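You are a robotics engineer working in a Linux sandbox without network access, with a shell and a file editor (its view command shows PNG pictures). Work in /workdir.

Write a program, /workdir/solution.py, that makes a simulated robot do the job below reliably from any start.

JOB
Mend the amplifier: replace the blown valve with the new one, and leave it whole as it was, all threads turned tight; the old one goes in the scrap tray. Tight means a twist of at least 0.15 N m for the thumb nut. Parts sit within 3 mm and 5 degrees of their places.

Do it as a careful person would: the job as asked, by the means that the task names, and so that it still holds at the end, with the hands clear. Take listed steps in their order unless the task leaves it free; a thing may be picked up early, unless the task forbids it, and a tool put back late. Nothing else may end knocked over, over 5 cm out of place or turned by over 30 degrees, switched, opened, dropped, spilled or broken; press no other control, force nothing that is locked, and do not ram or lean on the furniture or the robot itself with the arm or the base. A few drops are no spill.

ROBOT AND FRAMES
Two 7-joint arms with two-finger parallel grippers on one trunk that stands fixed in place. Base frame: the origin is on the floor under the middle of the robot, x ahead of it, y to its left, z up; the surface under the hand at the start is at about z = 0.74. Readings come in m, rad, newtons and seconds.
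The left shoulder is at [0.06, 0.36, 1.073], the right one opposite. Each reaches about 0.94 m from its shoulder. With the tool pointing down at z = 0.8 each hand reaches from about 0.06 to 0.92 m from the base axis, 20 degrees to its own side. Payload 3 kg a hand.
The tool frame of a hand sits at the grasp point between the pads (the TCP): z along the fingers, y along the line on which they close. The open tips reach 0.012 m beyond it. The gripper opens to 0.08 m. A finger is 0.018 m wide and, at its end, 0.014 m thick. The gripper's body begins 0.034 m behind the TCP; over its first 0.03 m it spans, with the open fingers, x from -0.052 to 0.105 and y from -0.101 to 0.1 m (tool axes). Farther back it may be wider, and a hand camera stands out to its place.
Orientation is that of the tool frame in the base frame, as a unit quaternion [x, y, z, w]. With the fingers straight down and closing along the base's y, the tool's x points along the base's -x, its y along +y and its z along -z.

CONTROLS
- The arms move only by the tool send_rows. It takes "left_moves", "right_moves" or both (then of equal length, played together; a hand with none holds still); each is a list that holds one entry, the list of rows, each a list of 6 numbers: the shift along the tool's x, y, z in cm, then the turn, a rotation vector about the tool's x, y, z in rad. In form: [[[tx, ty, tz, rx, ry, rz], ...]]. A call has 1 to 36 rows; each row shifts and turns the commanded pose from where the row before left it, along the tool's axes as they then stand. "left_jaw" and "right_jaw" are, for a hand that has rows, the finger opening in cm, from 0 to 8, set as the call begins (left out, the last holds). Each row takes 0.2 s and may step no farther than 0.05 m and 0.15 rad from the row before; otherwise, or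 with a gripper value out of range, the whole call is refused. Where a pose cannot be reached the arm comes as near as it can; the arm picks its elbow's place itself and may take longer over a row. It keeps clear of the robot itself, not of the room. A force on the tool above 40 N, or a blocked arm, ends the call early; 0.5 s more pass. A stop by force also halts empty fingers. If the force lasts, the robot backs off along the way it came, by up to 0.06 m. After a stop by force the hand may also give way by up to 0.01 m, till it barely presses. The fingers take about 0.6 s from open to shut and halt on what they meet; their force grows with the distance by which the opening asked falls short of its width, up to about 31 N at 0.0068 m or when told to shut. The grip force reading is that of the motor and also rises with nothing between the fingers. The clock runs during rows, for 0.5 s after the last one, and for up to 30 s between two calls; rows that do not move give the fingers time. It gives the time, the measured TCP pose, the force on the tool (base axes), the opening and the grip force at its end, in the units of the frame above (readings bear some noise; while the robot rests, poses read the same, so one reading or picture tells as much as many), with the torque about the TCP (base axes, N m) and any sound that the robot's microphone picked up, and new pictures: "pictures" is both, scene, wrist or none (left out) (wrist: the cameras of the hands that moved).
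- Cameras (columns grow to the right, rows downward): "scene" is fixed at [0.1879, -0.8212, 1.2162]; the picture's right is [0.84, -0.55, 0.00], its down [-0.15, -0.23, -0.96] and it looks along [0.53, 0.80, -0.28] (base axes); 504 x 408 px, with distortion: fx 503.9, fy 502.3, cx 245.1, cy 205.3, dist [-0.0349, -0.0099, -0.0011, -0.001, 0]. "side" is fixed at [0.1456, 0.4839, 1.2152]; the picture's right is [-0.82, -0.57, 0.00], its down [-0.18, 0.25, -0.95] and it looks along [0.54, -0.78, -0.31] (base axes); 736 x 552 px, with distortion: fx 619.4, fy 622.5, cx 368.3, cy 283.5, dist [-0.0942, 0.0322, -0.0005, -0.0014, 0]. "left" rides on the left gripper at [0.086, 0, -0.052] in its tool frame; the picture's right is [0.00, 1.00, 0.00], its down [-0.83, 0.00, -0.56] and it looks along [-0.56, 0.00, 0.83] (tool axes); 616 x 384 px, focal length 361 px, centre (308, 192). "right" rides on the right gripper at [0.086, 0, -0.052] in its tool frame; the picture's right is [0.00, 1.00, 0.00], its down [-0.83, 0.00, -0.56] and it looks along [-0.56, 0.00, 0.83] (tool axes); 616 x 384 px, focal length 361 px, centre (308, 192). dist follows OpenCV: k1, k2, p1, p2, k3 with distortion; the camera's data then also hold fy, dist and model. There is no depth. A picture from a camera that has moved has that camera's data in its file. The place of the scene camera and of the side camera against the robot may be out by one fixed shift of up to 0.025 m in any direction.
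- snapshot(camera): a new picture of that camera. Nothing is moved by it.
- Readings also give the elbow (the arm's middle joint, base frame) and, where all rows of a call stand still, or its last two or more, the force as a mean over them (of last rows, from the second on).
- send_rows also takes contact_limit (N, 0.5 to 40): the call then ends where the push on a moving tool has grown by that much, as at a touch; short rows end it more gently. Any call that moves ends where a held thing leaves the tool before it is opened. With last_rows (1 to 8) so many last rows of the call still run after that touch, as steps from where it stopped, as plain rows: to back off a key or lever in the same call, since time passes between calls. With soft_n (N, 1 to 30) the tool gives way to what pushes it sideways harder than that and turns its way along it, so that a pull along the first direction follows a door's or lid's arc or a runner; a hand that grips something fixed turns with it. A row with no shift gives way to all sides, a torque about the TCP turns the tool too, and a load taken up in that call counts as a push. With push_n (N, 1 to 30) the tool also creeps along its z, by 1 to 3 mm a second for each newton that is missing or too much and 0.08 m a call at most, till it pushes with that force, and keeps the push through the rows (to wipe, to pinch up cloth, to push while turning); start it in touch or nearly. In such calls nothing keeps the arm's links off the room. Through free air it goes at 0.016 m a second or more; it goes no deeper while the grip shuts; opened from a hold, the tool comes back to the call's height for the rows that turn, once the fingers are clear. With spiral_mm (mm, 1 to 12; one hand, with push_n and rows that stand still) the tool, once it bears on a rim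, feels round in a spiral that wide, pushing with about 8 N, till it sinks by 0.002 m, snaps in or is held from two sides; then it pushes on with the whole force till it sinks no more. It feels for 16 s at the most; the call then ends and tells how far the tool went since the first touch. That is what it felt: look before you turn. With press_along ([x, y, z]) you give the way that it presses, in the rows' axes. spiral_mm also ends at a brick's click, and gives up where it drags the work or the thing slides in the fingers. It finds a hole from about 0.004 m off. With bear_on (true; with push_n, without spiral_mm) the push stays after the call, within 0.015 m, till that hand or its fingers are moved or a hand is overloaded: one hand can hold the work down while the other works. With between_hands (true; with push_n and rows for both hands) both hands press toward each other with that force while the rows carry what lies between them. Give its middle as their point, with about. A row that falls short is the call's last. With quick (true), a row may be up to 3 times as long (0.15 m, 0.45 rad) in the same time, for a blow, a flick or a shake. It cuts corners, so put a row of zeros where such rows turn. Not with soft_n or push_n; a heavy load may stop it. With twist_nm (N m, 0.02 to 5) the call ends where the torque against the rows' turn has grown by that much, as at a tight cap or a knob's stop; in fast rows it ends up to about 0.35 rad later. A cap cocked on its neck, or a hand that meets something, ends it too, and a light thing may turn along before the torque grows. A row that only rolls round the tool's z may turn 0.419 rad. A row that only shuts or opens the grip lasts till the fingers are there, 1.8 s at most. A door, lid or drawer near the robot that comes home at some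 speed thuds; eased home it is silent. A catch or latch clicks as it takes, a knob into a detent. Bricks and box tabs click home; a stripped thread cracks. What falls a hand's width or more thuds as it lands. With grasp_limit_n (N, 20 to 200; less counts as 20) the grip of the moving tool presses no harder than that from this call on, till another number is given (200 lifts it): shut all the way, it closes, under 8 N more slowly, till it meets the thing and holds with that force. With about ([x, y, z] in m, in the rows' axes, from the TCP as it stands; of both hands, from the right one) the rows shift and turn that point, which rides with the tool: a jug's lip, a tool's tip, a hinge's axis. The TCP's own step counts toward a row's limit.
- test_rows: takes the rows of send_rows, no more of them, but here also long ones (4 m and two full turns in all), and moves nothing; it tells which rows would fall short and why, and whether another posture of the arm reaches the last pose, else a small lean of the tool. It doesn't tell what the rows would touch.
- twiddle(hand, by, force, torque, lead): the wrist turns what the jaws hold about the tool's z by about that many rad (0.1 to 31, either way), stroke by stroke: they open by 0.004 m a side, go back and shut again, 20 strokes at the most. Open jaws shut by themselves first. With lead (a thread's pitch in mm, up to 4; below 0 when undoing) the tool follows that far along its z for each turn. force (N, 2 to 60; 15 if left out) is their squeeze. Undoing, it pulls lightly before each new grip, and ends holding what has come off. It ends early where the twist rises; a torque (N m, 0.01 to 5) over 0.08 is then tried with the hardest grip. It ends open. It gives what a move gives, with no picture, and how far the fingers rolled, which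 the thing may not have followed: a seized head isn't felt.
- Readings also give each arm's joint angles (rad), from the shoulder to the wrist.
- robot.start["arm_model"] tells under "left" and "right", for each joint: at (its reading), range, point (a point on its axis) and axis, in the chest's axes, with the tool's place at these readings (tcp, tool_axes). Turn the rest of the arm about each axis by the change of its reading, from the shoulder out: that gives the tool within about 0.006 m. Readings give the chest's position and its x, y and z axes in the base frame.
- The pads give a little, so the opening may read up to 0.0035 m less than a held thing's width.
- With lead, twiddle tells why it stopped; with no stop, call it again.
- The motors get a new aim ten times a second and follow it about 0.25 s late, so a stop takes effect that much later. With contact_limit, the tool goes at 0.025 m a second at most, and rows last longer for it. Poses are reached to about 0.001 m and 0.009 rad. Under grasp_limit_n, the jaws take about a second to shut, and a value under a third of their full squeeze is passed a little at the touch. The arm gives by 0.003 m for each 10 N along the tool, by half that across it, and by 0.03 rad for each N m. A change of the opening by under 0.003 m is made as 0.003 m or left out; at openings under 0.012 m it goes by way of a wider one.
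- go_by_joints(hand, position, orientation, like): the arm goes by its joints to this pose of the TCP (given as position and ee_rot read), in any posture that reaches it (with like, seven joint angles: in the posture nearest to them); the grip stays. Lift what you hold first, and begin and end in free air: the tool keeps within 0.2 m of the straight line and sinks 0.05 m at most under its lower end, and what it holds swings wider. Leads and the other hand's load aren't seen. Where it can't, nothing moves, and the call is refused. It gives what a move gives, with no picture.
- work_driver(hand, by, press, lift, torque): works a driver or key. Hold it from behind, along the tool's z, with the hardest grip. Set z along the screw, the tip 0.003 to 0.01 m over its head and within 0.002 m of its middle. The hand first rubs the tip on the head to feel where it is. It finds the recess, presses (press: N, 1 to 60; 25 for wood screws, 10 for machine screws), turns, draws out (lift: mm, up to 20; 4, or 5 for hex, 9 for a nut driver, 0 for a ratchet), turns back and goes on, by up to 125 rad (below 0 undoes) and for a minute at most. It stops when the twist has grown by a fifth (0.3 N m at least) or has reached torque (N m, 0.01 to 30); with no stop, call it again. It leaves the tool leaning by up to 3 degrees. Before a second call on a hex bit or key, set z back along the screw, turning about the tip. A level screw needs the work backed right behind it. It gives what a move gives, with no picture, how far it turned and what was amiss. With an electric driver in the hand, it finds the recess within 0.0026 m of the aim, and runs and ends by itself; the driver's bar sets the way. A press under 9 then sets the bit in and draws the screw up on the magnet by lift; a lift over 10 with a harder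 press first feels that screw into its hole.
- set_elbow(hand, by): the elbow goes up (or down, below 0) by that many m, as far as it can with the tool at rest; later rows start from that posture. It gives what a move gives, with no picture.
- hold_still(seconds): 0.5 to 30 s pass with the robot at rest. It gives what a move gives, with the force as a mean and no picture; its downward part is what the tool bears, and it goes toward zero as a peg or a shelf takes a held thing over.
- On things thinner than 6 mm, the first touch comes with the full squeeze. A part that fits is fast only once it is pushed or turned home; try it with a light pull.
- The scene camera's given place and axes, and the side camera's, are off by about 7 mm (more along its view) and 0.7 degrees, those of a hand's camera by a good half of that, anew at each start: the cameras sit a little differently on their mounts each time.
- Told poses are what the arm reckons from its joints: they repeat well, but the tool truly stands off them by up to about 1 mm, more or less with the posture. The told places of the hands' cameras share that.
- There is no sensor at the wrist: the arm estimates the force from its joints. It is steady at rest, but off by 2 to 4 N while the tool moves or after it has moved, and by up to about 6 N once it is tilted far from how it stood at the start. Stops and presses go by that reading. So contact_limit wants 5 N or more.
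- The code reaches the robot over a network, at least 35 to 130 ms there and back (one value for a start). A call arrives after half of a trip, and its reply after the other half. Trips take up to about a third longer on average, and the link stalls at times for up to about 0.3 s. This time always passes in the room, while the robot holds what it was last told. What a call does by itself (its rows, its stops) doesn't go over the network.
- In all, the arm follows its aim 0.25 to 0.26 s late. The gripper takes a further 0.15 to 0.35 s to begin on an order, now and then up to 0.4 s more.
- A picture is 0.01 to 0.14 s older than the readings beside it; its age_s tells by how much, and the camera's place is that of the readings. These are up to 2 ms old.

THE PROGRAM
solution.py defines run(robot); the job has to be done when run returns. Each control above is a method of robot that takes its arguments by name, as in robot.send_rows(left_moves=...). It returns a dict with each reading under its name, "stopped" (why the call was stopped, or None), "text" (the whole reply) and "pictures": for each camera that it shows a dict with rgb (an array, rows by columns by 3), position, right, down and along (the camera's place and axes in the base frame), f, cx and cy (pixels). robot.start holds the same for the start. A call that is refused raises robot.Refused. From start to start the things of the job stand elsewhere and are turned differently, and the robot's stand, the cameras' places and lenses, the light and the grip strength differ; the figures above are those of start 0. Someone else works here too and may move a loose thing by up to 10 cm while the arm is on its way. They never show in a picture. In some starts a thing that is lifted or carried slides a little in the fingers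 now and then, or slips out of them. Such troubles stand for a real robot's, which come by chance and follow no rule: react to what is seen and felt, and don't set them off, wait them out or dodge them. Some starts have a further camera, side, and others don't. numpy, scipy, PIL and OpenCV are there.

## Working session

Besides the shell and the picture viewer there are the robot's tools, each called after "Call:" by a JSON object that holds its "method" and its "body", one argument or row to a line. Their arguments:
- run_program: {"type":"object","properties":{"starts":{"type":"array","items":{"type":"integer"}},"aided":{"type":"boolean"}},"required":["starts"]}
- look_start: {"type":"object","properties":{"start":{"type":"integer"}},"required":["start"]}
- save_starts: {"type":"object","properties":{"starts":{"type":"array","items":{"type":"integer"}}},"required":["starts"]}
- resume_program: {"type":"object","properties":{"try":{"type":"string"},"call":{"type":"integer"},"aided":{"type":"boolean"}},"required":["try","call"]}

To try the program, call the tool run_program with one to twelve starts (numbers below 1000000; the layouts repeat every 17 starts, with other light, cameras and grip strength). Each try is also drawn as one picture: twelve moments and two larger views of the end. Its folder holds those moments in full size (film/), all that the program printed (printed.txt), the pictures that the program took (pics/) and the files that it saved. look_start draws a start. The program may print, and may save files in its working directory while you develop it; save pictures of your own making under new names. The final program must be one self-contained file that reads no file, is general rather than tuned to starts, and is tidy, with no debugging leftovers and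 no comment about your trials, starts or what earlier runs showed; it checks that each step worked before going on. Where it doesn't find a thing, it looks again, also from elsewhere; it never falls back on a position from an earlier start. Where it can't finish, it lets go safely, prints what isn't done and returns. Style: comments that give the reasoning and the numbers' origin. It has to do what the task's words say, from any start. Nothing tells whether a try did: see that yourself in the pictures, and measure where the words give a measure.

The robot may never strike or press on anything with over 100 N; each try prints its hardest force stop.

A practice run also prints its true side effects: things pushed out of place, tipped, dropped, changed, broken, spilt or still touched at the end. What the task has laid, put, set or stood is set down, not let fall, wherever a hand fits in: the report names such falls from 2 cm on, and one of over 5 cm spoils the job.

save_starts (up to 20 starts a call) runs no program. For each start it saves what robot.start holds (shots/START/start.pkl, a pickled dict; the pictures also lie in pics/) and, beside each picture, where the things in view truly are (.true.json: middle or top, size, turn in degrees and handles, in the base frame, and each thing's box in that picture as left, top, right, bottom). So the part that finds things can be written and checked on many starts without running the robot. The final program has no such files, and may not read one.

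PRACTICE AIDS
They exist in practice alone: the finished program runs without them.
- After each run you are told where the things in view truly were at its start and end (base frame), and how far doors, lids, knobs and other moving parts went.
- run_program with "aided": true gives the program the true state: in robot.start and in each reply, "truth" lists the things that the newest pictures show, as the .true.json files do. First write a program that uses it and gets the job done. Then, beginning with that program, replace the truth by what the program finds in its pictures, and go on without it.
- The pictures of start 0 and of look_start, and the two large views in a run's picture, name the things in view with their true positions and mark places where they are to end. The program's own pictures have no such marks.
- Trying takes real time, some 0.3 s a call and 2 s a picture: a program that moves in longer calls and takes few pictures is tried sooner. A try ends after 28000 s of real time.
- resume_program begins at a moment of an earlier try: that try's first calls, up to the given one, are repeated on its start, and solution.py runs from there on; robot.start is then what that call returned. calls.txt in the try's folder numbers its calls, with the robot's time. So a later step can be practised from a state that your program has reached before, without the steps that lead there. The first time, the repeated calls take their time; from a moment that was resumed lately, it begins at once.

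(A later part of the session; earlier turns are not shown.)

Call:
{"method": "run_program", "body": {
  "starts": [200,201,202,203,204,205,206,207,208,209,210,211]
}}

```text
start 200: the program ran to its end; ended at 1820 s after 1193 calls; force stops 2, the hardest at 40 N; side effects: none; picture: runs/042_start200/film.png
truly, at the start (base frame, m): valve retainer middle [0.706, 0.055, 0.884], turned -90.0 degrees; valve cage middle [0.706, 0.055, 0.864], turned -90.0 degrees; valve middle [0.706, 0.1, 0.837], turned -90.0 degrees; valve middle [0.659, -0.149, 0.794], turned -98.0 degrees; thumb nut middle [0.706, 0.055, 0.895], turned -90.0 degrees; thumb nut middle [0.706, 0.156, 0.922], turned -90.0 degrees; thumb nut middle [0.706, -0.046, 0.922], turned -90.0 degrees; blown valve middle [0.706, 0.01, 0.837], turned -90.0 degrees; scrap top [0.557, 0.006, 0.744], turned 140.0 degrees; diffuser block middle [0.591, -0.233, 0.781], turned -96.0 degrees; valve amplifier middle [0.743, 0.055, 0.832], turned -90.0 degrees; diffuser block middle [0.667, -0.233, 0.781], turned -91.0 degrees; diffuser block middle [0.515, -0.235, 0.757], turned -90.0 degrees; diffuser block middle [0.588, -0.31, 0.769], turned -87.0 degrees; diffuser block middle [0.743, -0.23, 0.793], turned -95.0 degrees; scrap tray middle [0.557, 0.006, 0.757], turned 140.0 degrees
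truly, at the end (base frame, m): valve retainer middle [0.706, 0.056, 0.884], turned -91.0 degrees; valve cage middle [0.705, 0.055, 0.864], turned -90.0 degrees; valve middle [0.705, 0.1, 0.837], turned -90.0 degrees; valve middle [0.705, 0.01, 0.837], turned -90.0 degrees; thumb nut middle [0.705, 0.055, 0.895], turned 13.0 degrees; thumb nut middle [0.705, 0.156, 0.922], turned -15.0 degrees; thumb nut middle [0.705, -0.046, 0.922], turned -29.0 degrees; blown valve middle [0.554, 0.004, 0.76], turned 108.0 degrees; scrap top [0.557, 0.006, 0.744], turned 140.0 degrees
The new valve is in, and the amplifier is closed and tight.

start 201: the program ran to its end; ended at 1522 s after 982 calls; force stops 0; side effects: none; picture: runs/042_start201/film.png
truly, at the start (base frame, m): valve retainer middle [0.656, -0.095, 0.884], turned -90.0 degrees; valve cage middle [0.656, -0.095, 0.864], turned -90.0 degrees; valve middle [0.656, -0.05, 0.837], turned -90.0 degrees; valve middle [0.651, -0.294, 0.794], turned -52.0 degrees; thumb nut middle [0.656, -0.095, 0.895], turned -90.0 degrees; thumb nut middle [0.656, 0.006, 0.922], turned -90.0 degrees; thumb nut middle [0.656, -0.196, 0.922], turned -90.0 degrees; blown valve middle [0.656, -0.14, 0.837], turned -90.0 degrees; scrap top [0.507, 0.02, 0.744], turned -76.0 degrees; diffuser block middle [0.541, -0.383, 0.781], turned -96.0 degrees; diffuser block middle [0.465, -0.385, 0.757], turned -90.0 degrees; diffuser block middle [0.617, -0.383, 0.781], turned -91.0 degrees; red patch lead middle [0.653, 0.325, 0.743]; red plug middle [0.554, 0.306, 0.746], turned 90.0 degrees; diffuser block middle [0.538, -0.46, 0.769], turned -87.0 degrees
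truly, at the end (base frame, m): valve retainer middle [0.656, -0.095, 0.884], turned -90.0 degrees; valve cage middle [0.655, -0.095, 0.864], turned -90.0 degrees; valve middle [0.656, -0.05, 0.837], turned -90.0 degrees; valve middle [0.655, -0.14, 0.837], turned -90.0 degrees; thumb nut middle [0.655, -0.095, 0.895], turned 38.0 degrees; thumb nut middle [0.656, 0.006, 0.922], turned -3.0 degrees; thumb nut middle [0.655, -0.196, 0.922], turned -73.0 degrees; blown valve middle [0.502, 0.02, 0.76], turned 136.0 degrees; scrap top [0.507, 0.022, 0.744], turned -76.0 degrees; diffuser block middle [0.465, -0.61, 0.757], turned -85.0 degrees; diffuser block middle [0.538, -0.61, 0.769], turned -94.0 degrees
The new valve is in, and the amplifier is closed and tight.

start 202: the program ran to its end; ended at 1374 s after 896 calls; force stops 0; side effects: none; picture: runs/042_start202/film.png
truly, at the start (base frame, m): valve retainer middle [0.706, 0.055, 0.884], turned -90.0 degrees; valve cage middle [0.706, 0.055, 0.864], turned -90.0 degrees; valve middle [0.706, 0.1, 0.837], turned -90.0 degrees; valve middle [0.575, -0.054, 0.794], turned -87.0 degrees; thumb nut middle [0.706, 0.055, 0.895], turned -90.0 degrees; thumb nut middle [0.706, 0.156, 0.922], turned -90.0 degrees; thumb nut middle [0.706, -0.046, 0.922], turned -90.0 degrees; blown valve middle [0.706, 0.01, 0.837], turned -90.0 degrees; scrap top [0.553, 0.164, 0.744], turned -70.0 degrees; diffuser block middle [0.591, -0.233, 0.781], turned -96.0 degrees; diffuser block middle [0.667, -0.233, 0.781], turned -91.0 degrees; diffuser block middle [0.743, -0.23, 0.793], turned -95.0 degrees; diffuser block middle [0.588, -0.31, 0.769], turned -87.0 degrees; diffuser block middle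 [0.515, -0.235, 0.757], turned -90.0 degrees
truly, at the end (base frame, m): valve retainer middle [0.706, 0.055, 0.884], turned -90.0 degrees; valve cage middle [0.705, 0.055, 0.864], turned -90.0 degrees; valve middle [0.706, 0.1, 0.837], turned -90.0 degrees; valve middle [0.706, 0.01, 0.837], turned -90.0 degrees; thumb nut middle [0.706, 0.055, 0.895], turned -82.0 degrees; thumb nut middle [0.706, 0.156, 0.922], turned -5.0 degrees; thumb nut middle [0.706, -0.046, 0.922], turned -95.0 degrees; blown valve middle [0.547, 0.156, 0.76], turned 138.0 degrees; scrap top [0.553, 0.164, 0.744], turned -70.0 degrees
The new valve is in, and the amplifier is closed and tight.

start 203: the program ran to its end; ended at 1395 s after 862 calls; force stops 0; side effects: none; picture: runs/042_start203/film.png
truly, at the start (base frame, m): valve retainer middle [0.656, -0.245, 0.884], turned -90.0 degrees; valve cage middle [0.656, -0.245, 0.864], turned -90.0 degrees; valve middle [0.656, -0.2, 0.837], turned -90.0 degrees; valve middle [0.516, -0.438, 0.794], turned -63.0 degrees; thumb nut middle [0.656, -0.245, 0.895], turned -90.0 degrees; thumb nut middle [0.656, -0.144, 0.922], turned -90.0 degrees; thumb nut middle [0.656, -0.346, 0.922], turned -90.0 degrees; blown valve middle [0.656, -0.29, 0.837], turned -90.0 degrees; scrap top [0.511, -0.099, 0.744], turned -84.0 degrees; valve holder middle [0.516, -0.438, 0.751], turned -63.0 degrees; diffuser block middle [0.465, -0.535, 0.757], turned -90.0 degrees; diffuser block middle [0.541, -0.533, 0.781], turned -96.0 degrees
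truly, at the end (base frame, m): valve retainer middle [0.655, -0.245, 0.884], turned -90.0 degrees; valve cage middle [0.655, -0.244, 0.864], turned -90.0 degrees; valve middle [0.655, -0.2, 0.837], turned -90.0 degrees; valve middle [0.654, -0.29, 0.837], turned -90.0 degrees; thumb nut middle [0.654, -0.245, 0.895], turned -75.0 degrees; thumb nut middle [0.655, -0.144, 0.922], turned 12.0 degrees; thumb nut middle [0.654, -0.346, 0.922], turned -19.0 degrees; blown valve middle [0.499, -0.107, 0.76], turned 128.0 degrees; scrap top [0.511, -0.099, 0.744], turned -84.0 degrees; diffuser block middle [0.465, -0.61, 0.757], turned -84.0 degrees; diffuser block middle [0.465, -0.535, 0.757], turned -90.0 degrees; diffuser block middle [0.465, -0.76, 0.757], turned -85.0 degrees; diffuser block middle [0.541, -0.533, 0.781], turned -96.0 degrees; diffuser block middle [0.538, -0.61, 0.769], turned -87.0 degrees
The new valve is in, and the amplifier is closed and tight.

start 204: the program ran to its end; ended at 1381 s after 926 calls; force stops 0; side effects: none; picture: runs/042_start204/film.png
truly, at the start (base frame, m): valve retainer middle [0.706, -0.195, 0.884], turned -90.0 degrees; valve cage middle [0.706, -0.195, 0.864], turned -90.0 degrees; valve middle [0.706, -0.15, 0.837], turned -90.0 degrees; valve middle [0.554, -0.271, 0.794], turned -101.0 degrees; thumb nut middle [0.706, -0.195, 0.895], turned -90.0 degrees; thumb nut middle [0.706, -0.094, 0.922], turned -90.0 degrees; thumb nut middle [0.706, -0.296, 0.922], turned -90.0 degrees; blown valve middle [0.706, -0.24, 0.837], turned -90.0 degrees; scrap top [0.565, -0.108, 0.744], turned -78.0 degrees; diffuser block middle [0.591, -0.483, 0.781], turned -96.0 degrees; valve holder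 middle [0.554, -0.271, 0.751], turned -101.0 degrees; diffuser block middle [0.667, -0.483, 0.781], turned -91.0 degrees; diffuser block middle [0.515, -0.485, 0.757], turned -90.0 degrees
truly, at the end (base frame, m): valve retainer middle [0.706, -0.195, 0.884], turned -90.0 degrees; valve cage middle [0.706, -0.194, 0.864], turned -90.0 degrees; valve middle [0.706, -0.15, 0.837], turned -90.0 degrees; valve middle [0.706, -0.24, 0.837], turned -90.0 degrees; thumb nut middle [0.706, -0.195, 0.895], turned -14.0 degrees; thumb nut middle [0.706, -0.094, 0.922], turned 16.0 degrees; thumb nut middle [0.706, -0.296, 0.922], turned 38.0 degrees; blown valve middle [0.568, -0.106, 0.76], turned 101.0 degrees; scrap top [0.565, -0.108, 0.744], turned -78.0 degrees
The new valve is in, and the amplifier is closed and tight.

start 205: the program ran to its end; ended at 1442 s after 930 calls; force stops 0; side effects: none; picture: runs/042_start205/film.png
truly, at the start (base frame, m): valve retainer middle [0.656, 0.005, 0.884], turned -90.0 degrees; valve cage middle [0.656, 0.005, 0.864], turned -90.0 degrees; valve middle [0.656, 0.05, 0.837], turned -90.0 degrees; valve middle [0.544, -0.095, 0.794], turned -90.0 degrees; thumb nut middle [0.656, 0.005, 0.895], turned -90.0 degrees; thumb nut middle [0.656, 0.106, 0.922], turned -90.0 degrees; thumb nut middle [0.656, -0.096, 0.922], turned -90.0 degrees; blown valve middle [0.656, -0.04, 0.837], turned -90.0 degrees; scrap top [0.511, 0.093, 0.744], turned -105.0 degrees; red plug middle [0.554, 0.406, 0.746], turned 90.0 degrees; scrap tray middle [0.511, 0.093, 0.757], turned -105.0 degrees; red plug middle [0.554, 0.444, 0.746], turned 90.0 degrees; diffuser block middle [0.541, -0.283, 0.781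], turned -96.0 degrees; red patch lead middle [0.653, 0.425, 0.743]; diffuser block middle [0.617, -0.283, 0.781], turned -91.0 degrees; orange plug middle [0.554, 0.478, 0.746], turned 90.0 degrees
truly, at the end (base frame, m): valve retainer middle [0.656, 0.006, 0.884], turned -90.0 degrees; valve cage middle [0.656, 0.004, 0.864], turned -90.0 degrees; valve middle [0.655, 0.05, 0.837], turned -90.0 degrees; valve middle [0.655, -0.04, 0.837], turned -89.0 degrees; thumb nut middle [0.655, 0.005, 0.895], turned -3.0 degrees; thumb nut middle [0.655, 0.106, 0.922], turned 28.0 degrees; thumb nut middle [0.655, -0.096, 0.922], turned 63.0 degrees; blown valve middle [0.499, 0.089, 0.76], turned 107.0 degrees; scrap top [0.511, 0.093, 0.744], turned -105.0 degrees; diffuser block middle [0.465, -0.51, 0.757], turned -85.0 degrees
The new valve is in, and the amplifier is closed and tight.

start 206: the program ran to its end; ended at 1448 s after 946 calls; force stops 0; side effects: none; picture: runs/042_start206/film.png
truly, at the start (base frame, m): valve retainer middle [0.706, 0.055, 0.884], turned -90.0 degrees; valve cage middle [0.706, 0.055, 0.864], turned -90.0 degrees; valve middle [0.706, 0.1, 0.837], turned -90.0 degrees; valve middle [0.577, -0.085, 0.794], turned -67.0 degrees; thumb nut middle [0.706, 0.055, 0.895], turned -90.0 degrees; thumb nut middle [0.706, 0.156, 0.922], turned -90.0 degrees; thumb nut middle [0.706, -0.046, 0.922], turned -90.0 degrees; blown valve middle [0.706, 0.01, 0.837], turned -90.0 degrees; scrap top [0.563, 0.09, 0.744], turned -117.0 degrees; diffuser block middle [0.591, -0.233, 0.781], turned -96.0 degrees; diffuser block middle [0.515, -0.235, 0.757], turned -90.0 degrees; valve holder middle [0.577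, -0.085, 0.751], turned -67.0 degrees; diffuser block middle [0.667, -0.233, 0.781], turned -91.0 degrees; diffuser block middle [0.588, -0.31, 0.769], turned -87.0 degrees; diffuser block middle [0.515, -0.31, 0.757], turned -84.0 degrees; diffuser block middle [0.743, -0.23, 0.793], turned -95.0 degrees
truly, at the end (base frame, m): valve retainer middle [0.706, 0.055, 0.884], turned -90.0 degrees; valve cage middle [0.706, 0.054, 0.864], turned -90.0 degrees; valve middle [0.706, 0.1, 0.837], turned -90.0 degrees; valve middle [0.706, 0.01, 0.837], turned -90.0 degrees; thumb nut middle [0.706, 0.055, 0.895], turned -73.0 degrees; thumb nut middle [0.706, 0.156, 0.922], turned -32.0 degrees; thumb nut middle [0.706, -0.046, 0.922], turned -28.0 degrees; blown valve middle [0.558, 0.094, 0.76], turned 61.0 degrees; scrap top [0.563, 0.09, 0.744], turned -117.0 degrees
The new valve is in, and the amplifier is closed and tight.

start 207: the program ran to its end; ended at 1328 s after 858 calls; force stops 0; side effects: none; picture: runs/042_start207/film.png
truly, at the start (base frame, m): valve retainer middle [0.756, -0.145, 0.884], turned -90.0 degrees; valve cage middle [0.756, -0.145, 0.864], turned -90.0 degrees; valve middle [0.756, -0.1, 0.837], turned -90.0 degrees; valve middle [0.611, -0.351, 0.794], turned -82.0 degrees; thumb nut middle [0.756, -0.145, 0.895], turned -90.0 degrees; thumb nut middle [0.756, -0.044, 0.922], turned -90.0 degrees; thumb nut middle [0.756, -0.246, 0.922], turned -90.0 degrees; blown valve middle [0.756, -0.19, 0.837], turned -90.0 degrees; scrap top [0.621, -0.216, 0.744], turned -20.0 degrees; diffuser block middle [0.641, -0.433, 0.781], turned -96.0 degrees; diffuser block middle [0.565, -0.435, 0.757],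 turned -90.0 degrees; diffuser block middle [0.638, -0.51, 0.769], turned -87.0 degrees; diffuser block middle [0.565, -0.51, 0.757], turned -84.0 degrees; diffuser block middle [0.717, -0.433, 0.781], turned -91.0 degrees; valve holder middle [0.611, -0.351, 0.751], turned -82.0 degrees
truly, at the end (base frame, m): valve retainer middle [0.756, -0.146, 0.884], turned -90.0 degrees; valve cage middle [0.756, -0.144, 0.864], turned -90.0 degrees; valve middle [0.756, -0.1, 0.837], turned -90.0 degrees; valve middle [0.756, -0.19, 0.837], turned -90.0 degrees; thumb nut middle [0.756, -0.145, 0.895], turned -53.0 degrees; thumb nut middle [0.756, -0.044, 0.922], turned 35.0 degrees; thumb nut middle [0.756, -0.246, 0.922], turned 75.0 degrees; blown valve middle [0.618, -0.217, 0.76], turned 72.0 degrees; scrap top [0.62, -0.216, 0.744], turned -20.0 degrees
The new valve is in, and the amplifier is closed and tight.

start 208: the program ran to its end; ended at 1290 s after 857 calls; force stops 0; side effects: none; picture: runs/042_start208/film.png
truly, at the start (base frame, m): valve retainer middle [0.706, -0.195, 0.884], turned -90.0 degrees; valve cage middle [0.706, -0.195, 0.864], turned -90.0 degrees; valve middle [0.706, -0.15, 0.837], turned -90.0 degrees; valve middle [0.589, -0.272, 0.794], turned -118.0 degrees; thumb nut middle [0.706, -0.195, 0.895], turned -90.0 degrees; thumb nut middle [0.706, -0.094, 0.922], turned -90.0 degrees; thumb nut middle [0.706, -0.296, 0.922], turned -90.0 degrees; blown valve middle [0.706, -0.24, 0.837], turned -90.0 degrees; scrap top [0.57, -0.048, 0.744], turned -100.0 degrees; diffuser block middle [0.591, -0.483, 0.781], turned -96.0 degrees; diffuser block middle [0.515, -0.485, 0.757], turned -90.0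 degrees; diffuser block middle [0.667, -0.483, 0.781], turned -91.0 degrees; valve holder middle [0.589, -0.272, 0.751], turned -118.0 degrees; diffuser block middle [0.515, -0.56, 0.757], turned -84.0 degrees; diffuser block middle [0.588, -0.56, 0.769], turned -87.0 degrees; diffuser block middle [0.743, -0.48, 0.793], turned -95.0 degrees
truly, at the end (base frame, m): valve retainer middle [0.706, -0.195, 0.884], turned -90.0 degrees; valve cage middle [0.706, -0.195, 0.864], turned -90.0 degrees; valve middle [0.706, -0.15, 0.837], turned -90.0 degrees; valve middle [0.706, -0.24, 0.837], turned -90.0 degrees; thumb nut middle [0.706, -0.195, 0.895], turned -25.0 degrees; thumb nut middle [0.706, -0.094, 0.922], turned -45.0 degrees; thumb nut middle [0.706, -0.296, 0.922], turned -23.0 degrees; blown valve middle [0.56, -0.051, 0.76], turned 111.0 degrees; scrap top [0.57, -0.048, 0.744], turned -100.0 degrees
The new valve is in, and the amplifier is closed and tight.

start 209: the program ran to its end; ended at 1389 s after 935 calls; force stops 0; side effects: none; picture: runs/042_start209/film.png
truly, at the start (base frame, m): valve retainer middle [0.656, 0.005, 0.884], turned -90.0 degrees; valve cage middle [0.656, 0.005, 0.864], turned -90.0 degrees; valve middle [0.656, 0.05, 0.837], turned -90.0 degrees; valve middle [0.631, -0.196, 0.794], turned -113.0 degrees; thumb nut middle [0.656, 0.005, 0.895], turned -90.0 degrees; thumb nut middle [0.656, 0.106, 0.922], turned -90.0 degrees; thumb nut middle [0.656, -0.096, 0.922], turned -90.0 degrees; blown valve middle [0.656, -0.04, 0.837], turned -90.0 degrees; diffuser block middle [0.541, -0.283, 0.781], turned -96.0 degrees; diffuser block middle [0.617, -0.283, 0.781], turned -91.0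 degrees; diffuser block middle [0.693, -0.28, 0.793], turned -95.0 degrees; diffuser block middle [0.465, -0.285, 0.757], turned -90.0 degrees; diffuser block middle [0.538, -0.36, 0.769], turned -87.0 degrees; valve holder middle [0.631, -0.196, 0.751], turned -113.0 degrees; diffuser block middle [0.465, -0.36, 0.757], turned -84.0 degrees; diffuser block middle [0.769, -0.28, 0.793], turned -92.0 degrees
truly, at the end (base frame, m): valve retainer middle [0.656, 0.005, 0.884], turned -90.0 degrees; valve cage middle [0.656, 0.004, 0.864], turned -90.0 degrees; valve middle [0.656, 0.05, 0.837], turned -90.0 degrees; valve middle [0.655, -0.04, 0.837], turned -90.0 degrees; thumb nut middle [0.655, 0.005, 0.895], turned -44.0 degrees; thumb nut middle [0.656, 0.106, 0.922], turned 32.0 degrees; thumb nut middle [0.655, -0.096, 0.922], turned 22.0 degrees; blown valve middle [0.488, 0.059, 0.76], turned 118.0 degrees; scrap top [0.497, 0.061, 0.744], turned -94.0 degrees; diffuser block middle [0.465, -0.51, 0.757], turned -85.0 degrees
The new valve is in, and the amplifier is closed and tight.

start 210: the program ran to its end; ended at 1548 s after 999 calls; force stops 0; side effects: none; picture: runs/042_start210/film.png
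truly, at the start (base frame, m): valve retainer middle [0.656, 0.005, 0.884], turned -90.0 degrees; valve cage middle [0.656, 0.005, 0.864], turned -90.0 degrees; valve middle [0.656, 0.05, 0.837], turned -90.0 degrees; valve middle [0.514, -0.093, 0.794], turned -69.0 degrees; thumb nut middle [0.656, 0.005, 0.895], turned -90.0 degrees; thumb nut middle [0.656, 0.106, 0.922], turned -90.0 degrees; thumb nut middle [0.656, -0.096, 0.922], turned -90.0 degrees; blown valve middle [0.656, -0.04, 0.837], turned -90.0 degrees; scrap top [0.498, 0.108, 0.744], turned -94.0 degrees; diffuser block middle [0.541, -0.283, 0.781], turned -96.0 degrees; diffuser block middle [0.617, -0.283, 0.781], turned -91.0 degrees; diffuser block middle [0.693, -0.28, 0.793], turned -95.0 degrees; scrap tray middle [0.498, 0.108, 0.757], turned -94.0 degrees
truly, at the end (base frame, m): valve retainer middle [0.656, 0.006, 0.884], turned -90.0 degrees; valve cage middle [0.656, 0.005, 0.864], turned -91.0 degrees; valve middle [0.656, 0.05, 0.837], turned -90.0 degrees; valve middle [0.656, -0.04, 0.837], turned -90.0 degrees; thumb nut middle [0.656, 0.005, 0.895], turned -6.0 degrees; thumb nut middle [0.656, 0.106, 0.922], turned 24.0 degrees; thumb nut middle [0.656, -0.096, 0.922], turned -7.0 degrees; blown valve middle [0.491, 0.104, 0.76], turned 118.0 degrees; scrap top [0.498, 0.108, 0.744], turned -94.0 degrees; diffuser block middle [0.465, -0.51, 0.757], turned -85.0 degrees
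The new valve is in, and the amplifier is closed and tight.

start 211: the program ran to its end; ended at 1600 s after 1074 calls; force stops 0; side effects: none; picture: runs/042_start211/film.png
truly, at the start (base frame, m): valve retainer middle [0.656, -0.145, 0.884], turned -90.0 degrees; valve cage middle [0.656, -0.145, 0.864], turned -90.0 degrees; valve middle [0.656, -0.1, 0.837], turned -90.0 degrees; valve middle [0.511, -0.285, 0.794], turned -80.0 degrees; thumb nut middle [0.656, -0.145, 0.895], turned -90.0 degrees; thumb nut middle [0.656, -0.044, 0.922], turned -90.0 degrees; thumb nut middle [0.656, -0.246, 0.922], turned -90.0 degrees; blown valve middle [0.656, -0.19, 0.837], turned -90.0 degrees; scrap top [0.516, 0.008, 0.744], turned -97.0 degrees; valve holder middle [0.511, -0.285, 0.751], turned -80.0 degrees; diffuser block middle [0.541, -0.433, 0.781], turned -96.0 degrees
truly, at the end (base frame, m): valve retainer middle [0.656, -0.145, 0.884], turned -90.0 degrees; valve cage middle [0.656, -0.145, 0.864], turned -90.0 degrees; valve middle [0.656, -0.1, 0.837], turned -90.0 degrees; valve middle [0.656, -0.19, 0.837], turned -91.0 degrees; thumb nut middle [0.656, -0.145, 0.895], turned -22.0 degrees; thumb nut middle [0.656, -0.044, 0.922], turned 25.0 degrees; thumb nut middle [0.655, -0.246, 0.922], turned 83.0 degrees; blown valve middle [0.519, 0.009, 0.76], turned 115.0 degrees; scrap top [0.516, 0.01, 0.744], turned -96.0 degrees; diffuser block middle [0.465, -0.66, 0.757], turned -85.0 degrees; diffuser block middle [0.465, -0.51, 0.757], turned -84.0 degrees
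The new valve is in, and the amplifier is closed and tight.
```

```bash
cd /workdir && ls runs/042_start200 && ls runs/042_start200/film && head -c 1500 runs/042_start200/calls.txt && echo ... && grep -n -i -E "force|stop|block" runs/042_start200/calls.txt | head -40; cat runs/042_start200/printed.txt; cat rep.sh
```

```text
calls.txt
film
film.png
pics
printed.txt
solution.py
00_0s.png
01_47s.png
02_98s.png
03_159s.png
04_252s.png
05_394s.png
06_664s.png
07_820s.png
08_1009s.png
09_1246s.png
10_1535s.png
11_1820s.png
1 2.6 s go_by_joints
2 3.4 s send_rows
3 4.5 s go_by_joints
4 5.3 s send_rows
5 5.3 s snapshot
6 10.3 s go_by_joints
7 11.0 s send_rows
8 11.1 s snapshot
9 16.7 s go_by_joints
10 17.5 s send_rows
11 20.9 s go_by_joints
12 21.8 s send_rows
13 21.9 s snapshot
14 27.5 s go_by_joints
15 28.3 s send_rows
16 28.3 s snapshot
17 33.9 s go_by_joints
18 34.7 s send_rows
19 37.9 s go_by_joints
20 38.6 s send_rows
21 38.7 s snapshot
22 40.7 s go_by_joints
23 41.4 s send_rows
24 41.5 s snapshot
25 44.6 s go_by_joints
26 45.4 s send_rows
27 45.5 s snapshot
28 47.4 s go_by_joints
29 48.2 s send_rows
30 48.3 s snapshot
31 53.5 s go_by_joints
32 54.4 s send_rows
33 54.5 s snapshot
34 55.5 s send_rows
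35 58.1 s go_by_joints
36 58.9 s send_rows
37 59.0 s snapshot
38 60.0 s send_rows
39 62.6 s go_by_joints
40 63.5 s send_rows
41 63.6 s snapshot
42 64.8 s send_rows
43 67.4 s go_by_joints
44 68.3 s send_rows
45 68.4 s snapshot
46 69.4 s send_rows
47 75.7 s go_by_joints
48 76.5 s send_rows
49 76.6 s snapshot
50 77.6 s send_rows
51 80.3 s go_by_joints
52 81.1 s send_rows
53 81.1 s snapshot
54 82.2 s send_rows
55 84.5 s go_by_joints
56 85.4 s send_rows
57 85.5 s snapshot
58 86.5 s send_rows
59 89.2 s go_by_joints
60 90.1 s send_rows
61 90.2 s snapshot
62 91.2 s send_rows
63 92.9 s go_by_joints
64 93.8 s send_rows
65 94.6 s send_rows
66 94.7 s snapshot
67 95.6 s send_rows
68 97.4 s go_by_joints
69 98.2 s send_rows
70 99.0 s send_rows
71 99.0 s snapshot
72 100.6 s send_rows
73 103.7 s go_by_joints
74 1...
The new valve is in, and the amplifier is closed and tight.
#!/bin/bash
# rep.sh RUN : troubles of each start
for d in $(ls -d runs/$1_start* | sort -V); do echo "== ${d#runs/} $(grep -c '^#' $d/log.txt) calls"; grep -E "^    (DROP|TROUBLE|SLID|FALLEN|NOTE)|none;|REFUSED|CHECK False|passed its limit|crack|Error|heard: (thud|[^sp])" $d/log.txt | sed -E 's/ (yaw=|q7=|q=|el=|Tz=|g=)[^ ]*//g; s/; the commanded.*//; s/ \(the readings.*//' | cut -c1-${2:-210} | head -${3:-14}; done
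```

View /workdir/runs/042_start200/film.png

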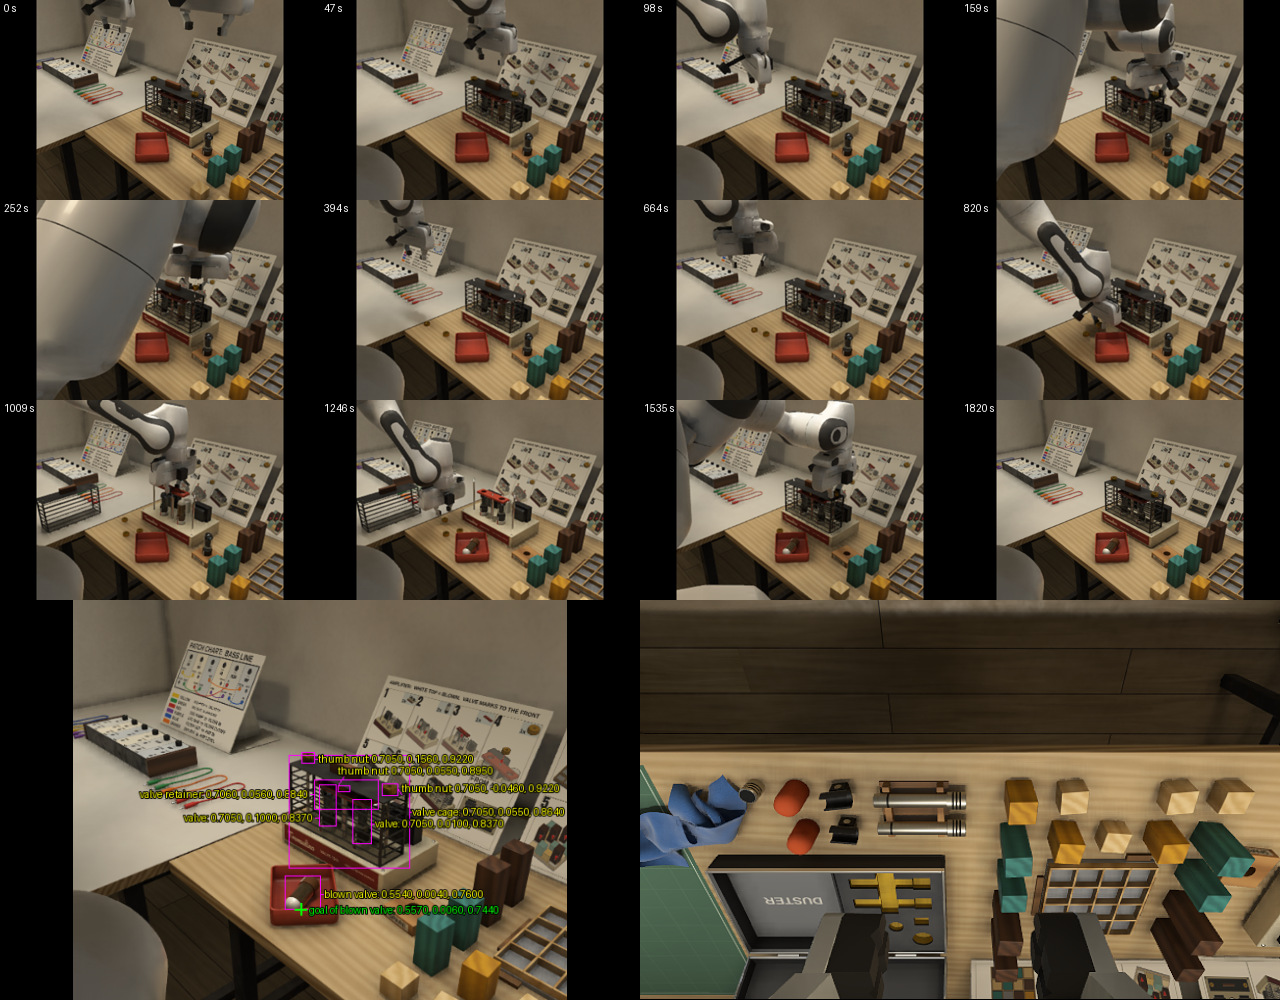

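```bash
cd /workdir && awk '$2>300 && $2<1000' runs/042_start200/calls.txt | awk '{printf "%s:%s:%s ", $1,$2,substr($4,1,4)} END{print ""}' | fold -w 220; ls runs/042_start200/pics | wc -l; ls runs/042_start200/pics | head -20; cat wrap.py
```

```text
206:301.8:send 207:303.2:send 208:306.4:send 209:307.5:send 210:308.3:send 211:311.3:send 212:312.4:send 213:315.6:send 214:316.6:send 215:317.3:send 216:320.3:send 217:321.3:send 218:324.5:send 219:325.6:send 220:326.4:
send 221:329.4:send 222:330.5:send 223:333.7:send 224:334.7:send 225:335.5:send 226:338.4:send 227:339.4:send 228:342.8:send 229:343.7:send 230:344.7:send 231:345.7:send 232:346.4:send 233:349.5:send 234:350.9:send 235:3
54.0:send 236:355.0:send 237:356.0:send 238:357.2:send 239:357.9:send 240:360.9:send 241:362.1:send 242:365.2:send 243:366.2:send 244:367.2:send 245:368.3:send 246:369.1:send 247:372.1:send 248:373.4:send 249:376.6:send 
250:377.6:send 251:378.6:send 252:378.6:snap 253:380.8:send 254:381.6:send 255:382.5:send 256:382.6:test 257:382.6:test 258:384.9:send 259:386.3:send 260:387.9:send 261:389.2:go_b 262:390.5:send 263:390.5:snap 264:392.7:
go_b 265:393.5:send 266:393.6:snap 267:396.9:go_b 268:397.6:send 269:397.7:snap 270:401.3:go_b 271:402.1:send 272:402.1:snap 273:404.4:go_b 274:405.2:send 275:405.3:snap 276:408.7:go_b 277:409.5:send 278:409.6:snap 279:4
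28.6:go_b 280:429.4:send 281:433.1:send 282:433.8:send 283:433.9:snap 284:434.0:test 285:435.4:send 286:437.4:go_b 287:438.2:send 288:441.9:send 289:442.6:send 290:442.7:snap 291:442.8:test 292:444.2:send 293:447.6:go_b 
294:448.4:send 295:448.5:snap 296:449.6:send 297:451.6:go_b 298:452.4:send 299:452.5:snap 300:454.7:send 301:456.4:go_b 302:457.6:send 303:465.4:send 304:466.2:send 305:466.2:snap 306:467.0:send 307:467.8:send 308:468.6:
send 309:469.3:send 310:471.5:send 311:472.7:send 312:473.7:send 313:473.8:test 314:475.1:send 315:475.2:test 316:477.4:send 317:480.2:go_b 318:481.0:send 319:488.8:send 320:489.5:send 321:490.3:send 322:491.1:send 323:4
93.2:send 324:494.4:send 325:495.6:send 326:495.6:test 327:497.0:send 328:497.1:test 329:499.1:send 330:501.1:go_b 331:502.7:send 332:502.7:snap 333:503.8:send 334:504.7:go_b 335:505.5:send 336:505.5:snap 337:510.4:go_b 
338:511.7:send 339:518.9:send 340:519.7:send 341:520.4:send 342:521.2:send 343:522.0:send 344:526.9:send 345:529.0:send 346:529.0:test 347:530.4:send 348:530.5:test 349:532.5:send 350:533.8:go_b 351:535.1:send 352:535.1:
snap 353:536.2:send 354:537.1:go_b 355:537.9:send 356:538.0:snap 357:540.1:go_b 358:541.5:send 359:548.7:send 360:549.5:send 361:550.2:send 362:551.0:send 363:551.8:send 364:557.1:send 365:559.2:send 366:559.2:test 367:5
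60.6:send 368:560.7:test 369:562.6:send 370:564.1:go_b 371:565.4:send 372:565.4:snap 373:566.5:send 374:567.6:go_b 375:568.4:send 376:568.5:snap 377:570.9:go_b 378:572.3:send 379:579.5:send 380:580.3:send 381:581.1:send 
382:586.5:send 383:589.8:send 384:589.9:test 385:591.3:send 386:592.0:send 387:593.2:send 388:595.0:send 389:595.0:test 390:596.6:send 391:598.5:go_b 392:599.8:send 393:600.6:send 394:600.6:snap 395:601.6:send 396:603.4:
go_b 397:604.2:send 398:605.0:send 399:605.0:snap 400:606.6:send 401:609.0:go_b 402:609.7:send 403:609.8:snap 404:611.9:go_b 405:612.7:send 406:612.7:snap 407:616.1:go_b 408:617.1:send 409:617.2:snap 410:619.5:go_b 411:6
20.4:send 412:626.1:send 413:626.9:send 414:627.0:snap 415:627.1:test 416:628.8:send 417:630.9:go_b 418:631.6:send 419:635.9:send 420:636.8:send 421:636.8:snap 422:636.9:test 423:638.5:send 424:641.7:go_b 425:642.5:send 
426:648.0:send 427:648.8:send 428:648.8:snap 429:649.2:test 430:651.0:send 431:656.6:go_b 432:657.3:send 433:657.4:snap 434:658.4:send 435:664.0:go_b 436:665.3:send 437:673.1:send 438:673.9:send 439:673.9:snap 440:674.7:
send 441:675.5:send 442:677.6:send 443:679.0:send 444:680.4:send 445:680.5:test 446:681.8:send 447:681.9:test 448:684.1:send 449:686.9:go_b 450:687.7:send 451:695.5:send 452:696.2:send 453:697.0:send 454:697.8:send 455:6
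98.5:send 456:699.3:send 457:701.5:send 458:702.7:send 459:702.8:snap 460:704.9:send 461:705.7:send 462:706.4:test 463:708.3:send 464:708.4:test 465:708.5:test 466:709.8:send 467:712.3:go_b 468:713.1:send 469:713.2:test 
470:716.0:send 471:716.7:send 472:717.5:send 473:718.3:send 474:718.5:test 475:721.4:send 476:722.2:send 477:722.9:send 478:723.7:send 479:723.8:snap 480:724.8:send 481:725.6:send 482:726.3:send 483:727.1:send 484:729.3:
send 485:730.5:send 486:731.6:send 487:731.7:snap 488:731.8:test 489:733.3:send 490:733.4:test 491:736.3:send 492:736.4:test 493:738.0:send 494:738.0:test 495:741.0:send 496:743.6:go_b 497:744.4:send 498:744.5:test 499:7
44.5:test 500:747.4:send 501:755.6:send 502:756.3:send 503:756.4:snap 504:757.5:send 505:760.5:send 506:761.5:send 507:761.5:test 508:762.9:send 509:763.0:snap 510:764.1:send 511:765.9:send 512:766.0:test 513:767.7:send 
514:769.7:go_b 515:771.0:send 516:771.7:send 517:771.9:snap 518:772.9:send 519:774.6:go_b 520:775.3:send 521:776.1:send 522:776.2:snap 523:777.7:send 524:781.6:go_b 525:782.4:send 526:785.2:go_b 527:786.6:send 528:786.7:
snap 529:787.8:send 530:789.4:go_b 531:790.8:send 532:798.6:send 533:799.4:send 534:799.4:snap 535:800.2:send 536:801.0:send 537:801.8:send 538:802.5:send 539:804.7:send 540:805.9:send 541:806.0:snap 542:808.1:send 543:8
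08.9:send 544:809.0:test 545:811.0:send 546:811.9:send 547:820.1:send 548:820.9:send 549:821.0:snap 550:822.1:send 551:825.2:send 552:826.3:send 553:826.4:test 554:827.8:send 555:827.8:snap 556:827.9:test 557:830.2:send 
558:833.0:go_b 559:834.2:send 560:835.0:send 561:836.0:send 562:836.8:send 563:837.6:send 564:840.1:send 565:841.3:send 566:841.4:snap 567:843.5:send 568:843.6:test 569:846.0:send 570:846.9:send 571:846.9:test 572:847.0:
test 573:850.5:send 574:859.4:send 575:860.2:send 576:860.4:snap 577:861.2:send 578:864.2:send 579:865.4:send 580:865.4:test 581:866.8:send 582:866.9:snap 583:867.7:test 584:868.9:send 585:871.9:go_b 586:873.1:send 587:8
74.7:send 588:875.5:send 589:875.5:snap 590:877.9:send 591:878.7:send 592:879.5:send 593:881.2:send 594:882.2:send 595:885.4:send 596:887.0:send 597:887.7:send 598:890.7:send 599:891.9:send 600:895.0:send 601:896.2:send 
602:897.0:send 603:899.9:send 604:901.1:send 605:904.3:send 606:905.3:send 607:906.0:send 608:909.0:send 609:910.0:send 610:913.1:send 611:914.1:send 612:914.9:send 613:917.9:send 614:919.0:send 615:922.2:send 616:923.4:
send 617:924.1:send 618:927.1:send 619:928.3:send 620:931.5:send 621:932.5:send 622:933.5:send 623:934.7:send 624:935.4:send 625:938.4:send 626:939.5:send 627:942.7:send 628:943.7:send 629:944.7:send 630:945.8:send 631:9
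46.6:send 632:949.7:send 633:950.9:send 634:954.1:send 635:955.1:send 636:956.1:send 637:957.2:send 638:958.0:send 639:961.0:send 640:962.2:send 641:965.3:send 642:966.3:send 643:967.3:send 644:967.4:snap 645:969.6:send 
646:970.4:send 647:971.4:send 648:971.5:test 649:971.5:test 650:974.7:send 651:982.9:send 652:983.7:send 653:983.7:snap 654:984.8:send 655:987.6:send 656:988.8:send 657:988.9:test 658:990.3:send 659:990.3:snap 660:990.4:
test 661:992.6:send 662:995.2:go_b 663:996.5:send 664:998.8:send 665:999.6:send 
250
000_left.json
000_left.png
000_right.json
000_right.png
000_scene.json
000_scene.png
000_side.json
000_side.png
006_left.json
006_left.png
010_left.json
010_left.png
017_right.json
017_right.png
021_right.json
021_right.png
027_left.json
027_left.png
031_left.json
031_left.png
"""dev only: logs calls, saves pictures and truth"""
import sys,pickle,traceback,inspect,time,math
import numpy as np, cv2
import main
DROP=0
class Proxy:
    def __init__(s,robot):
        s.r=robot; s.start=robot.start; s.Refused=robot.Refused; s.n=0; s.log=open('log.txt','w',buffering=1); s.job=None; s.truth=[]; s.t=0; s.calls=0; s.q=None; s.k=0; s.dropped=-1; s.rng=np.random.default_rng(int(1e6*abs(robot.start['left_position'][0]*robot.start['right_position'][1]))+int(time.time())%1000)
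    def where(s):
        out=[]; f=sys._getframe(2)
        while f:
            if f.f_code.co_filename.endswith('main.py') and f.f_code.co_name not in('call','send','run','<lambda>','<genexpr>'): out.append(f.f_code.co_name)
            f=f.f_back
        return '>'.join(out[::-1])
    def drop(s,name,w,kw):
        "stress test: let go of the load in mid-carry"
        if not DROP or name!='send_rows' or not('carry' in w or w.endswith('lift>move')) or s.dropped==s.k: return
        h='left' if 'left_moves' in kw else 'right'; hh=[x for x in s.job.hands if x.name==h][0]; part=hh.load; rows=kw[h+'_moves'][0]
        if not part or not part.face or len(rows)<2 or s.rng.random()>DROP*(0.4 if 'lift' in w else 1)*(0.3 if part.name=='cage' else 1): return
        s.dropped=s.k; k=int(s.rng.integers(0,len(rows))); go=lambda r,**o:s.r.send_rows(**{h+'_moves':[r]},**o)
        if k: go(rows[:k]); s.calls+=1
        go(rows[k:k+3],**{h+'_jaw':100*part.width+0.5}); s.calls+=1
        rep=dict(go([[0]*6],**{h+'_jaw':0})); rep['stopped']='the held thing left the tool'
        T=[t for t in rep.get('truth') or [] if t['name']==kind(part)]
        print('    DROP',part.name,rep[h+'_position'],w[-22:],[(t['centre'],t['tilt']) for t in T],file=s.log)
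        return rep
    def __getattr__(s,name):
        def f(**kw):
            s.calls+=1; w=s.where()
            try: rep=s.drop(name,w,kw) or getattr(s.r,name)(**kw)
            except s.Refused as x: print(f'#{s.calls} REFUSED',w,name,x,kw.get('position'),file=s.log); raise
            if name=='test_rows':
                if 'every row' not in rep['text']: print(f'#{s.calls} REACH',w,rep['text'][:200],file=s.log)
                return rep
            s.t=rep.get('t',s.t)
            if name=='snapshot':
                cam=kw['camera']; p=dict(rep['pictures'][cam]); s.truth=rep.get('truth') or []
                p['png']=cv2.imencode('.png',p.pop('rgb'))[1]; p['truth']=s.truth; p['where']=w; p['t']=s.t; p['call']=s.calls
                if cam in('left','right'):
                    h=[h for h in s.job.hands if h.name==cam][0]
                    p.update(tcp=h.pose.p,R=h.pose.R,opening=h.read('opening'),hand=cam,mount=h.mount,load=h.load and h.load.name,held=h.load and (h.load.held.p,h.load.held.R),amp=h.amp and (h.amp.p,h.amp.R))
                fn=f"p{s.n:03d}_{cam}_{'-'.join(w.split('>')[:-1][-2:])}.pkl"; s.n+=1
                pickle.dump(p,open(fn,'wb')); print(f'#{s.calls} t={s.t:.0f} PIC {fn}',file=s.log)
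                return rep
            h=kw.get('hand') or ('left' if 'left_moves' in kw else 'right'); g=lambda k:rep.get(f'{h}_{k}')
            P=main.Pose(g('position'),main.Rotation.from_quat(g('ee_rot')).as_matrix())
            ex=' | '.join(l for l in rep['text'].split('\n') if not l.startswith(('left','right','chest','t:','stops so')))
            ex=ex.replace("the force on the tool changed by as much as was asked; the commanded pose now lies on the row's line, as far along as the tool got",'touch')
            o=' '.join(f"{k.split('_')[-1] if 'jaw' in k else k}={round(v,2) if isinstance(v,float) else v}" for k,v in kw.items() if not k.endswith('moves') and k!='hand')
            print(f"#{s.calls} t={s.t:.0f} {h[0]} {w} {o or ''} p={g('position')} yaw={P.yaw:.3f} q7={g('joint angles')[6]:.2f} q={','.join(f'{x:.1f}' for x in g('joint angles')[:6])} el={g('elbow')[2]:.2f} F={g('ft_force')} Tz={g('torque')[2]} o={g('opening')} g={g('finger_force')} {ex[:300]}",file=s.log)
            if 'do_up' in w and (name=='twiddle' or w.endswith('stroke')):
                T=[t for t in rep.get('truth') or [] if t['name']=='thumb nut']
                if T: t=min(T,key=lambda t:np.linalg.norm(t['centre']-P.p)); print('    NUT',t['centre'],t['yaw'],t['tilt'],file=s.log)
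            hh=[x for x in s.job.hands if x.name==h][0]; part=hh.load
            T=[t for t in rep.get('truth') or [] if part and t['name']==kind(part)]
            if T:
                t=min(T,key=lambda t:np.linalg.norm(t['centre']-P.p)); q=P.inv()(np.array(t['centre']))*1e3; tilt=t['tilt']-math.degrees(P.tilt)
                if s.q is None or s.q[0] is not part.first_held: s.q=(part.first_held,q,tilt)
                elif np.linalg.norm(q-s.q[1])>2.2 or abs(tilt-s.q[2])>2.5:
                    print(f'    SLID {part.name} #{s.calls} {w[-40:]} z={P.p[2]:.3f} d={(q-s.q[1]).round(1).tolist()} tilt {s.q[2]:.0f}->{tilt:.0f} o={g("opening")}',file=s.log); s.q=(part.first_held,q,tilt)
            return rep
        return f
KIND={'nut':'thumb nut','cage':'valve cage','retainer':'valve retainer','blown valve':'blown valve','new valve':'valve','scrap tray':'scrap tray'}
def kind(part): return KIND['nut' if part.name.endswith('nut') else part.name]
def compare(px,part,pose):
    hz={'thumb nut':.007,'valve cage':.0745,'valve retainer':.004,'valve':.046,'blown valve':.046,'scrap tray':.0175}[kind(part)]
    c=pose((0,0,hz)); T=[t for t in px.truth if t['name']==kind(part)]
    out=f'{part.name} at {c.round(4).tolist()} yaw {math.degrees(pose.yaw):.1f} tilt {math.degrees(pose.tilt):.1f}'
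    if T:
        t=min(T,key=lambda t:np.linalg.norm(t['centre']-c)); out+=f" ERR {((c-t['centre'])*1e3).round(1).tolist()} yaw {main.wrap(math.degrees(pose.yaw)-t['yaw']-90,360):.1f} truetilt {t['tilt']}"
    return out
def attach(px):
    J=main.Job; say=lambda *a:print('   ',*a,file=px.log)
    def after(name,fn):
        if not hasattr(J,name): return
        raw=J.__dict__[name]; st=isinstance(raw,staticmethod); old=raw.__func__ if st else raw
        def new(*a,**k):
            r=old(*a,**k)
            try: fn(r,*(a if st else a[1:]),**k)
            except Exception: traceback.print_exc(file=px.log)
            return r
        setattr(J,name,staticmethod(new) if st else new)
    init=J.__init__
    def newinit(s,robot): px.job=s; init(s,robot)
    J.__init__=newinit
    after('sight',lambda r,view,part,*a,**k:say('SIGHT',compare(px,part,r)+(' UPTURNED' if part.face is main.UPTURNED else '') if r else f'{part.name} none; truth '+str([(t['centre'],t['tilt']) for t in px.truth if t['name']==kind(part)])))
    def held(tag):
        def f(r,hand,part,*a,**k):
            d=part.held@part.first_held.inv()
            say(tag,r,compare(px,part,hand.pose@part.held),f'sup0 {part.first_seen.support:.2f} slid',(d.p*1e3).round(1).tolist(),np.degrees(main.Pose().turn_to(d)).round(1).tolist())
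        return f
    sih=J.__dict__['seen_in_hand'].__func__
    def newsih(view,hand,part,*a):
        r=sih(view,hand,part,*a)
        if not hand.load: say('HOLD',compare(px,part,hand.pose@part.held),f'sup0 {r.support:.2f}')
        return r
    J.seen_in_hand=staticmethod(newsih)
    after('check_tray',lambda r:say('NOTE tray',px.job.doubts,[(t['centre'],t['tilt']) for t in px.truth if t['name'] in('blown valve','scrap tray')]))
    after('see_panel',lambda r,hand:say('PANEL',r and (((hand.amp.inv()@r).p*1e3).round(1).tolist(),round(math.degrees(r.yaw-hand.amp.yaw),2),round(float(r.support),2),round(float(r.score),2))))
    after('check_hold',held('CHECK'))
    after('find_fallen',lambda r,hand,part:say('FALLEN',compare(px,part,part.pose)))
    after('read_mark',lambda r,hand,part:say('MARK',compare(px,part,part.pose)))
    after('calibrate',lambda r,hand:say('CAL',hand.name,(hand.mount*1e3).round(1).tolist(),hand.amp.p.round(4).tolist(),round(math.degrees(hand.amp.yaw),2),[t['centre'] for t in px.truth if t['name']=='valve cage']))
    after('free_spot',lambda r,part,*a:say('SPOT',part.name,r.p.round(3).tolist(),round(r.yaw,2)))
    oldatt=J.attempt
    def attempt(s,step):
        C=lambda p:p and main.Pose(p.p,p.R)
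        st=dict(hands=[dict(mount=h.mount,amp=C(h.amp),panel=C(h.panel)) for h in s.hands],job=dict(amp=C(s.amp),bare=s.bare,inland=s.inland,clutter=s.clutter),
                parts=[dict(pose=C(p.pose),seat=C(p.seat),spot=C(p.spot),seated=p.seated,risen=p.risen,lost=p.lost) for p in s.parts],active=s.hands.index(s.active),k=px.k)
        pickle.dump(st,open(f'state{px.k:02d}.st','wb')); say('STEP',px.k,s.steps()[px.k%15][0],'after call',px.calls); px.k+=1
        return oldatt(s,step)
    J.attempt=attempt
    oldinit=Exception.__init__
    def tinit(s,*a): oldinit(s,*a); say('TROUBLE',*a)
    main.Trouble.__init__=main.Slipped.__init__=tinit
def resume(robot,path,patch=None,n=99):
    "go on from a saved step"
    st=pickle.load(open(path,'rb')); init=main.Job.__init__; steps=main.Job.steps; first=[True]
    def newinit(s,robot):
        init(s,robot); s.__dict__.update(st['job']); s.active=s.hands[st['active']]; robot.k=st['k']
        for o,d in zip(s.hands+s.parts,st['hands']+st['parts']): o.__dict__.update(d)
        if patch: patch(s)
    def newsteps(s):
        k=st['k'] if first[0] else 0; m=n if first[0] else 99; first[0]=False; return steps(s)[k:k+m]
    main.Job.__init__=newinit; main.Job.steps=newsteps; run(robot)
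def run(robot):
    px=Proxy(robot); attach(px); t0=time.process_time()
    try: main.run(px)
    except Exception: traceback.print_exc(file=px.log); print(traceback.format_exc()[-300:])
    print(f'cpu {time.process_time()-t0:.0f}',file=px.log)
    try:
        for c in('scene',): px.snapshot(camera=c)
    except Exception: pass
```

```bash
cd /workdir && ls runs/042_start200/pics/*.png | xargs -n1 basename | tr '\n' ' ' | fold -w 220; echo; cat runs/042_start200/pics/006_left.json; ls v | head
```

```text
000_left.png 000_right.png 000_scene.png 000_side.png 006_left.png 010_left.png 017_right.png 021_right.png 027_left.png 031_left.png 034_left.png 038_left.png 042_left.png 047_left.png 051_left.png 056_left.png 061_left
.png 066_left.png 070_left.png 075_left.png 081_left.png 087_left.png 095_right.png 098_right.png 1003_left.png 1010_left.png 1021_left.png 1024_left.png 102_right.png 1038_right.png 1044_right.png 105_right.png 1064_rig
ht.png 1074_right.png 1080_right.png 109_right.png 113_right.png 1149_left.png 1155_left.png 1162_left.png 1172_left.png 1176_left.png 118_right.png 122_right.png 128_right.png 133_right.png 139_right.png 202_right.png 2
12_right.png 219_right.png 231_left.png 291_left.png 302_left.png 306_left.png 309_left.png 312_left.png 315_left.png 318_left.png 324_left.png 331_left.png 336_left.png 341_left.png 347_left.png 376_left.png 380_left.pn
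g 397_left.png 401_left.png 418_left.png 422_left.png 441_left.png 446_left.png 450_left.png 453_left.png 456_left.png 462_left.png 469_left.png 476_left.png 481_left.png 488_left.png 509_left.png 529_left.png 537_right.
png 554_right.png 560_right.png 568_right.png 574_right.png 580_left.png 586_left.png 593_left.png 602_left.png 608_left.png 619_left.png 629_left.png 636_left.png 643_left.png 700_left.png 709_left.png 715_left.png 727_
left.png 737_left.png 743_left.png 748_left.png 752_left.png 761_left.png 764_left.png 771_left.png 778_left.png 788_left.png 789_left.png 795_right.png 800_right.png 807_right.png 812_right.png 823_right.png 842_right.p
ng 850_left.png 856_left.png 864_left.png 874_left.png 885_left.png 891_left.png 914_left.png 924_left.png 930_left.png 998_left.png 
{"position": [0.4937, 0.17, 1.2233], "right": [0.0007, 1.0, -0.0014], "down": [0.8278, 0.0002, 0.561], "along": [0.561, -0.0016, -0.8279], "f": 361.3, "cx": 308.0, "cy": 192.0, "age_s": 0.123}a.png
all_right.png
b0.pkl
b020_start0.pkl
b020_start2.pkl
b020_start6.pkl
b022_start7.pkl
b026_start1.pkl
b026_start10.pkl
b026_start11.pkl
```

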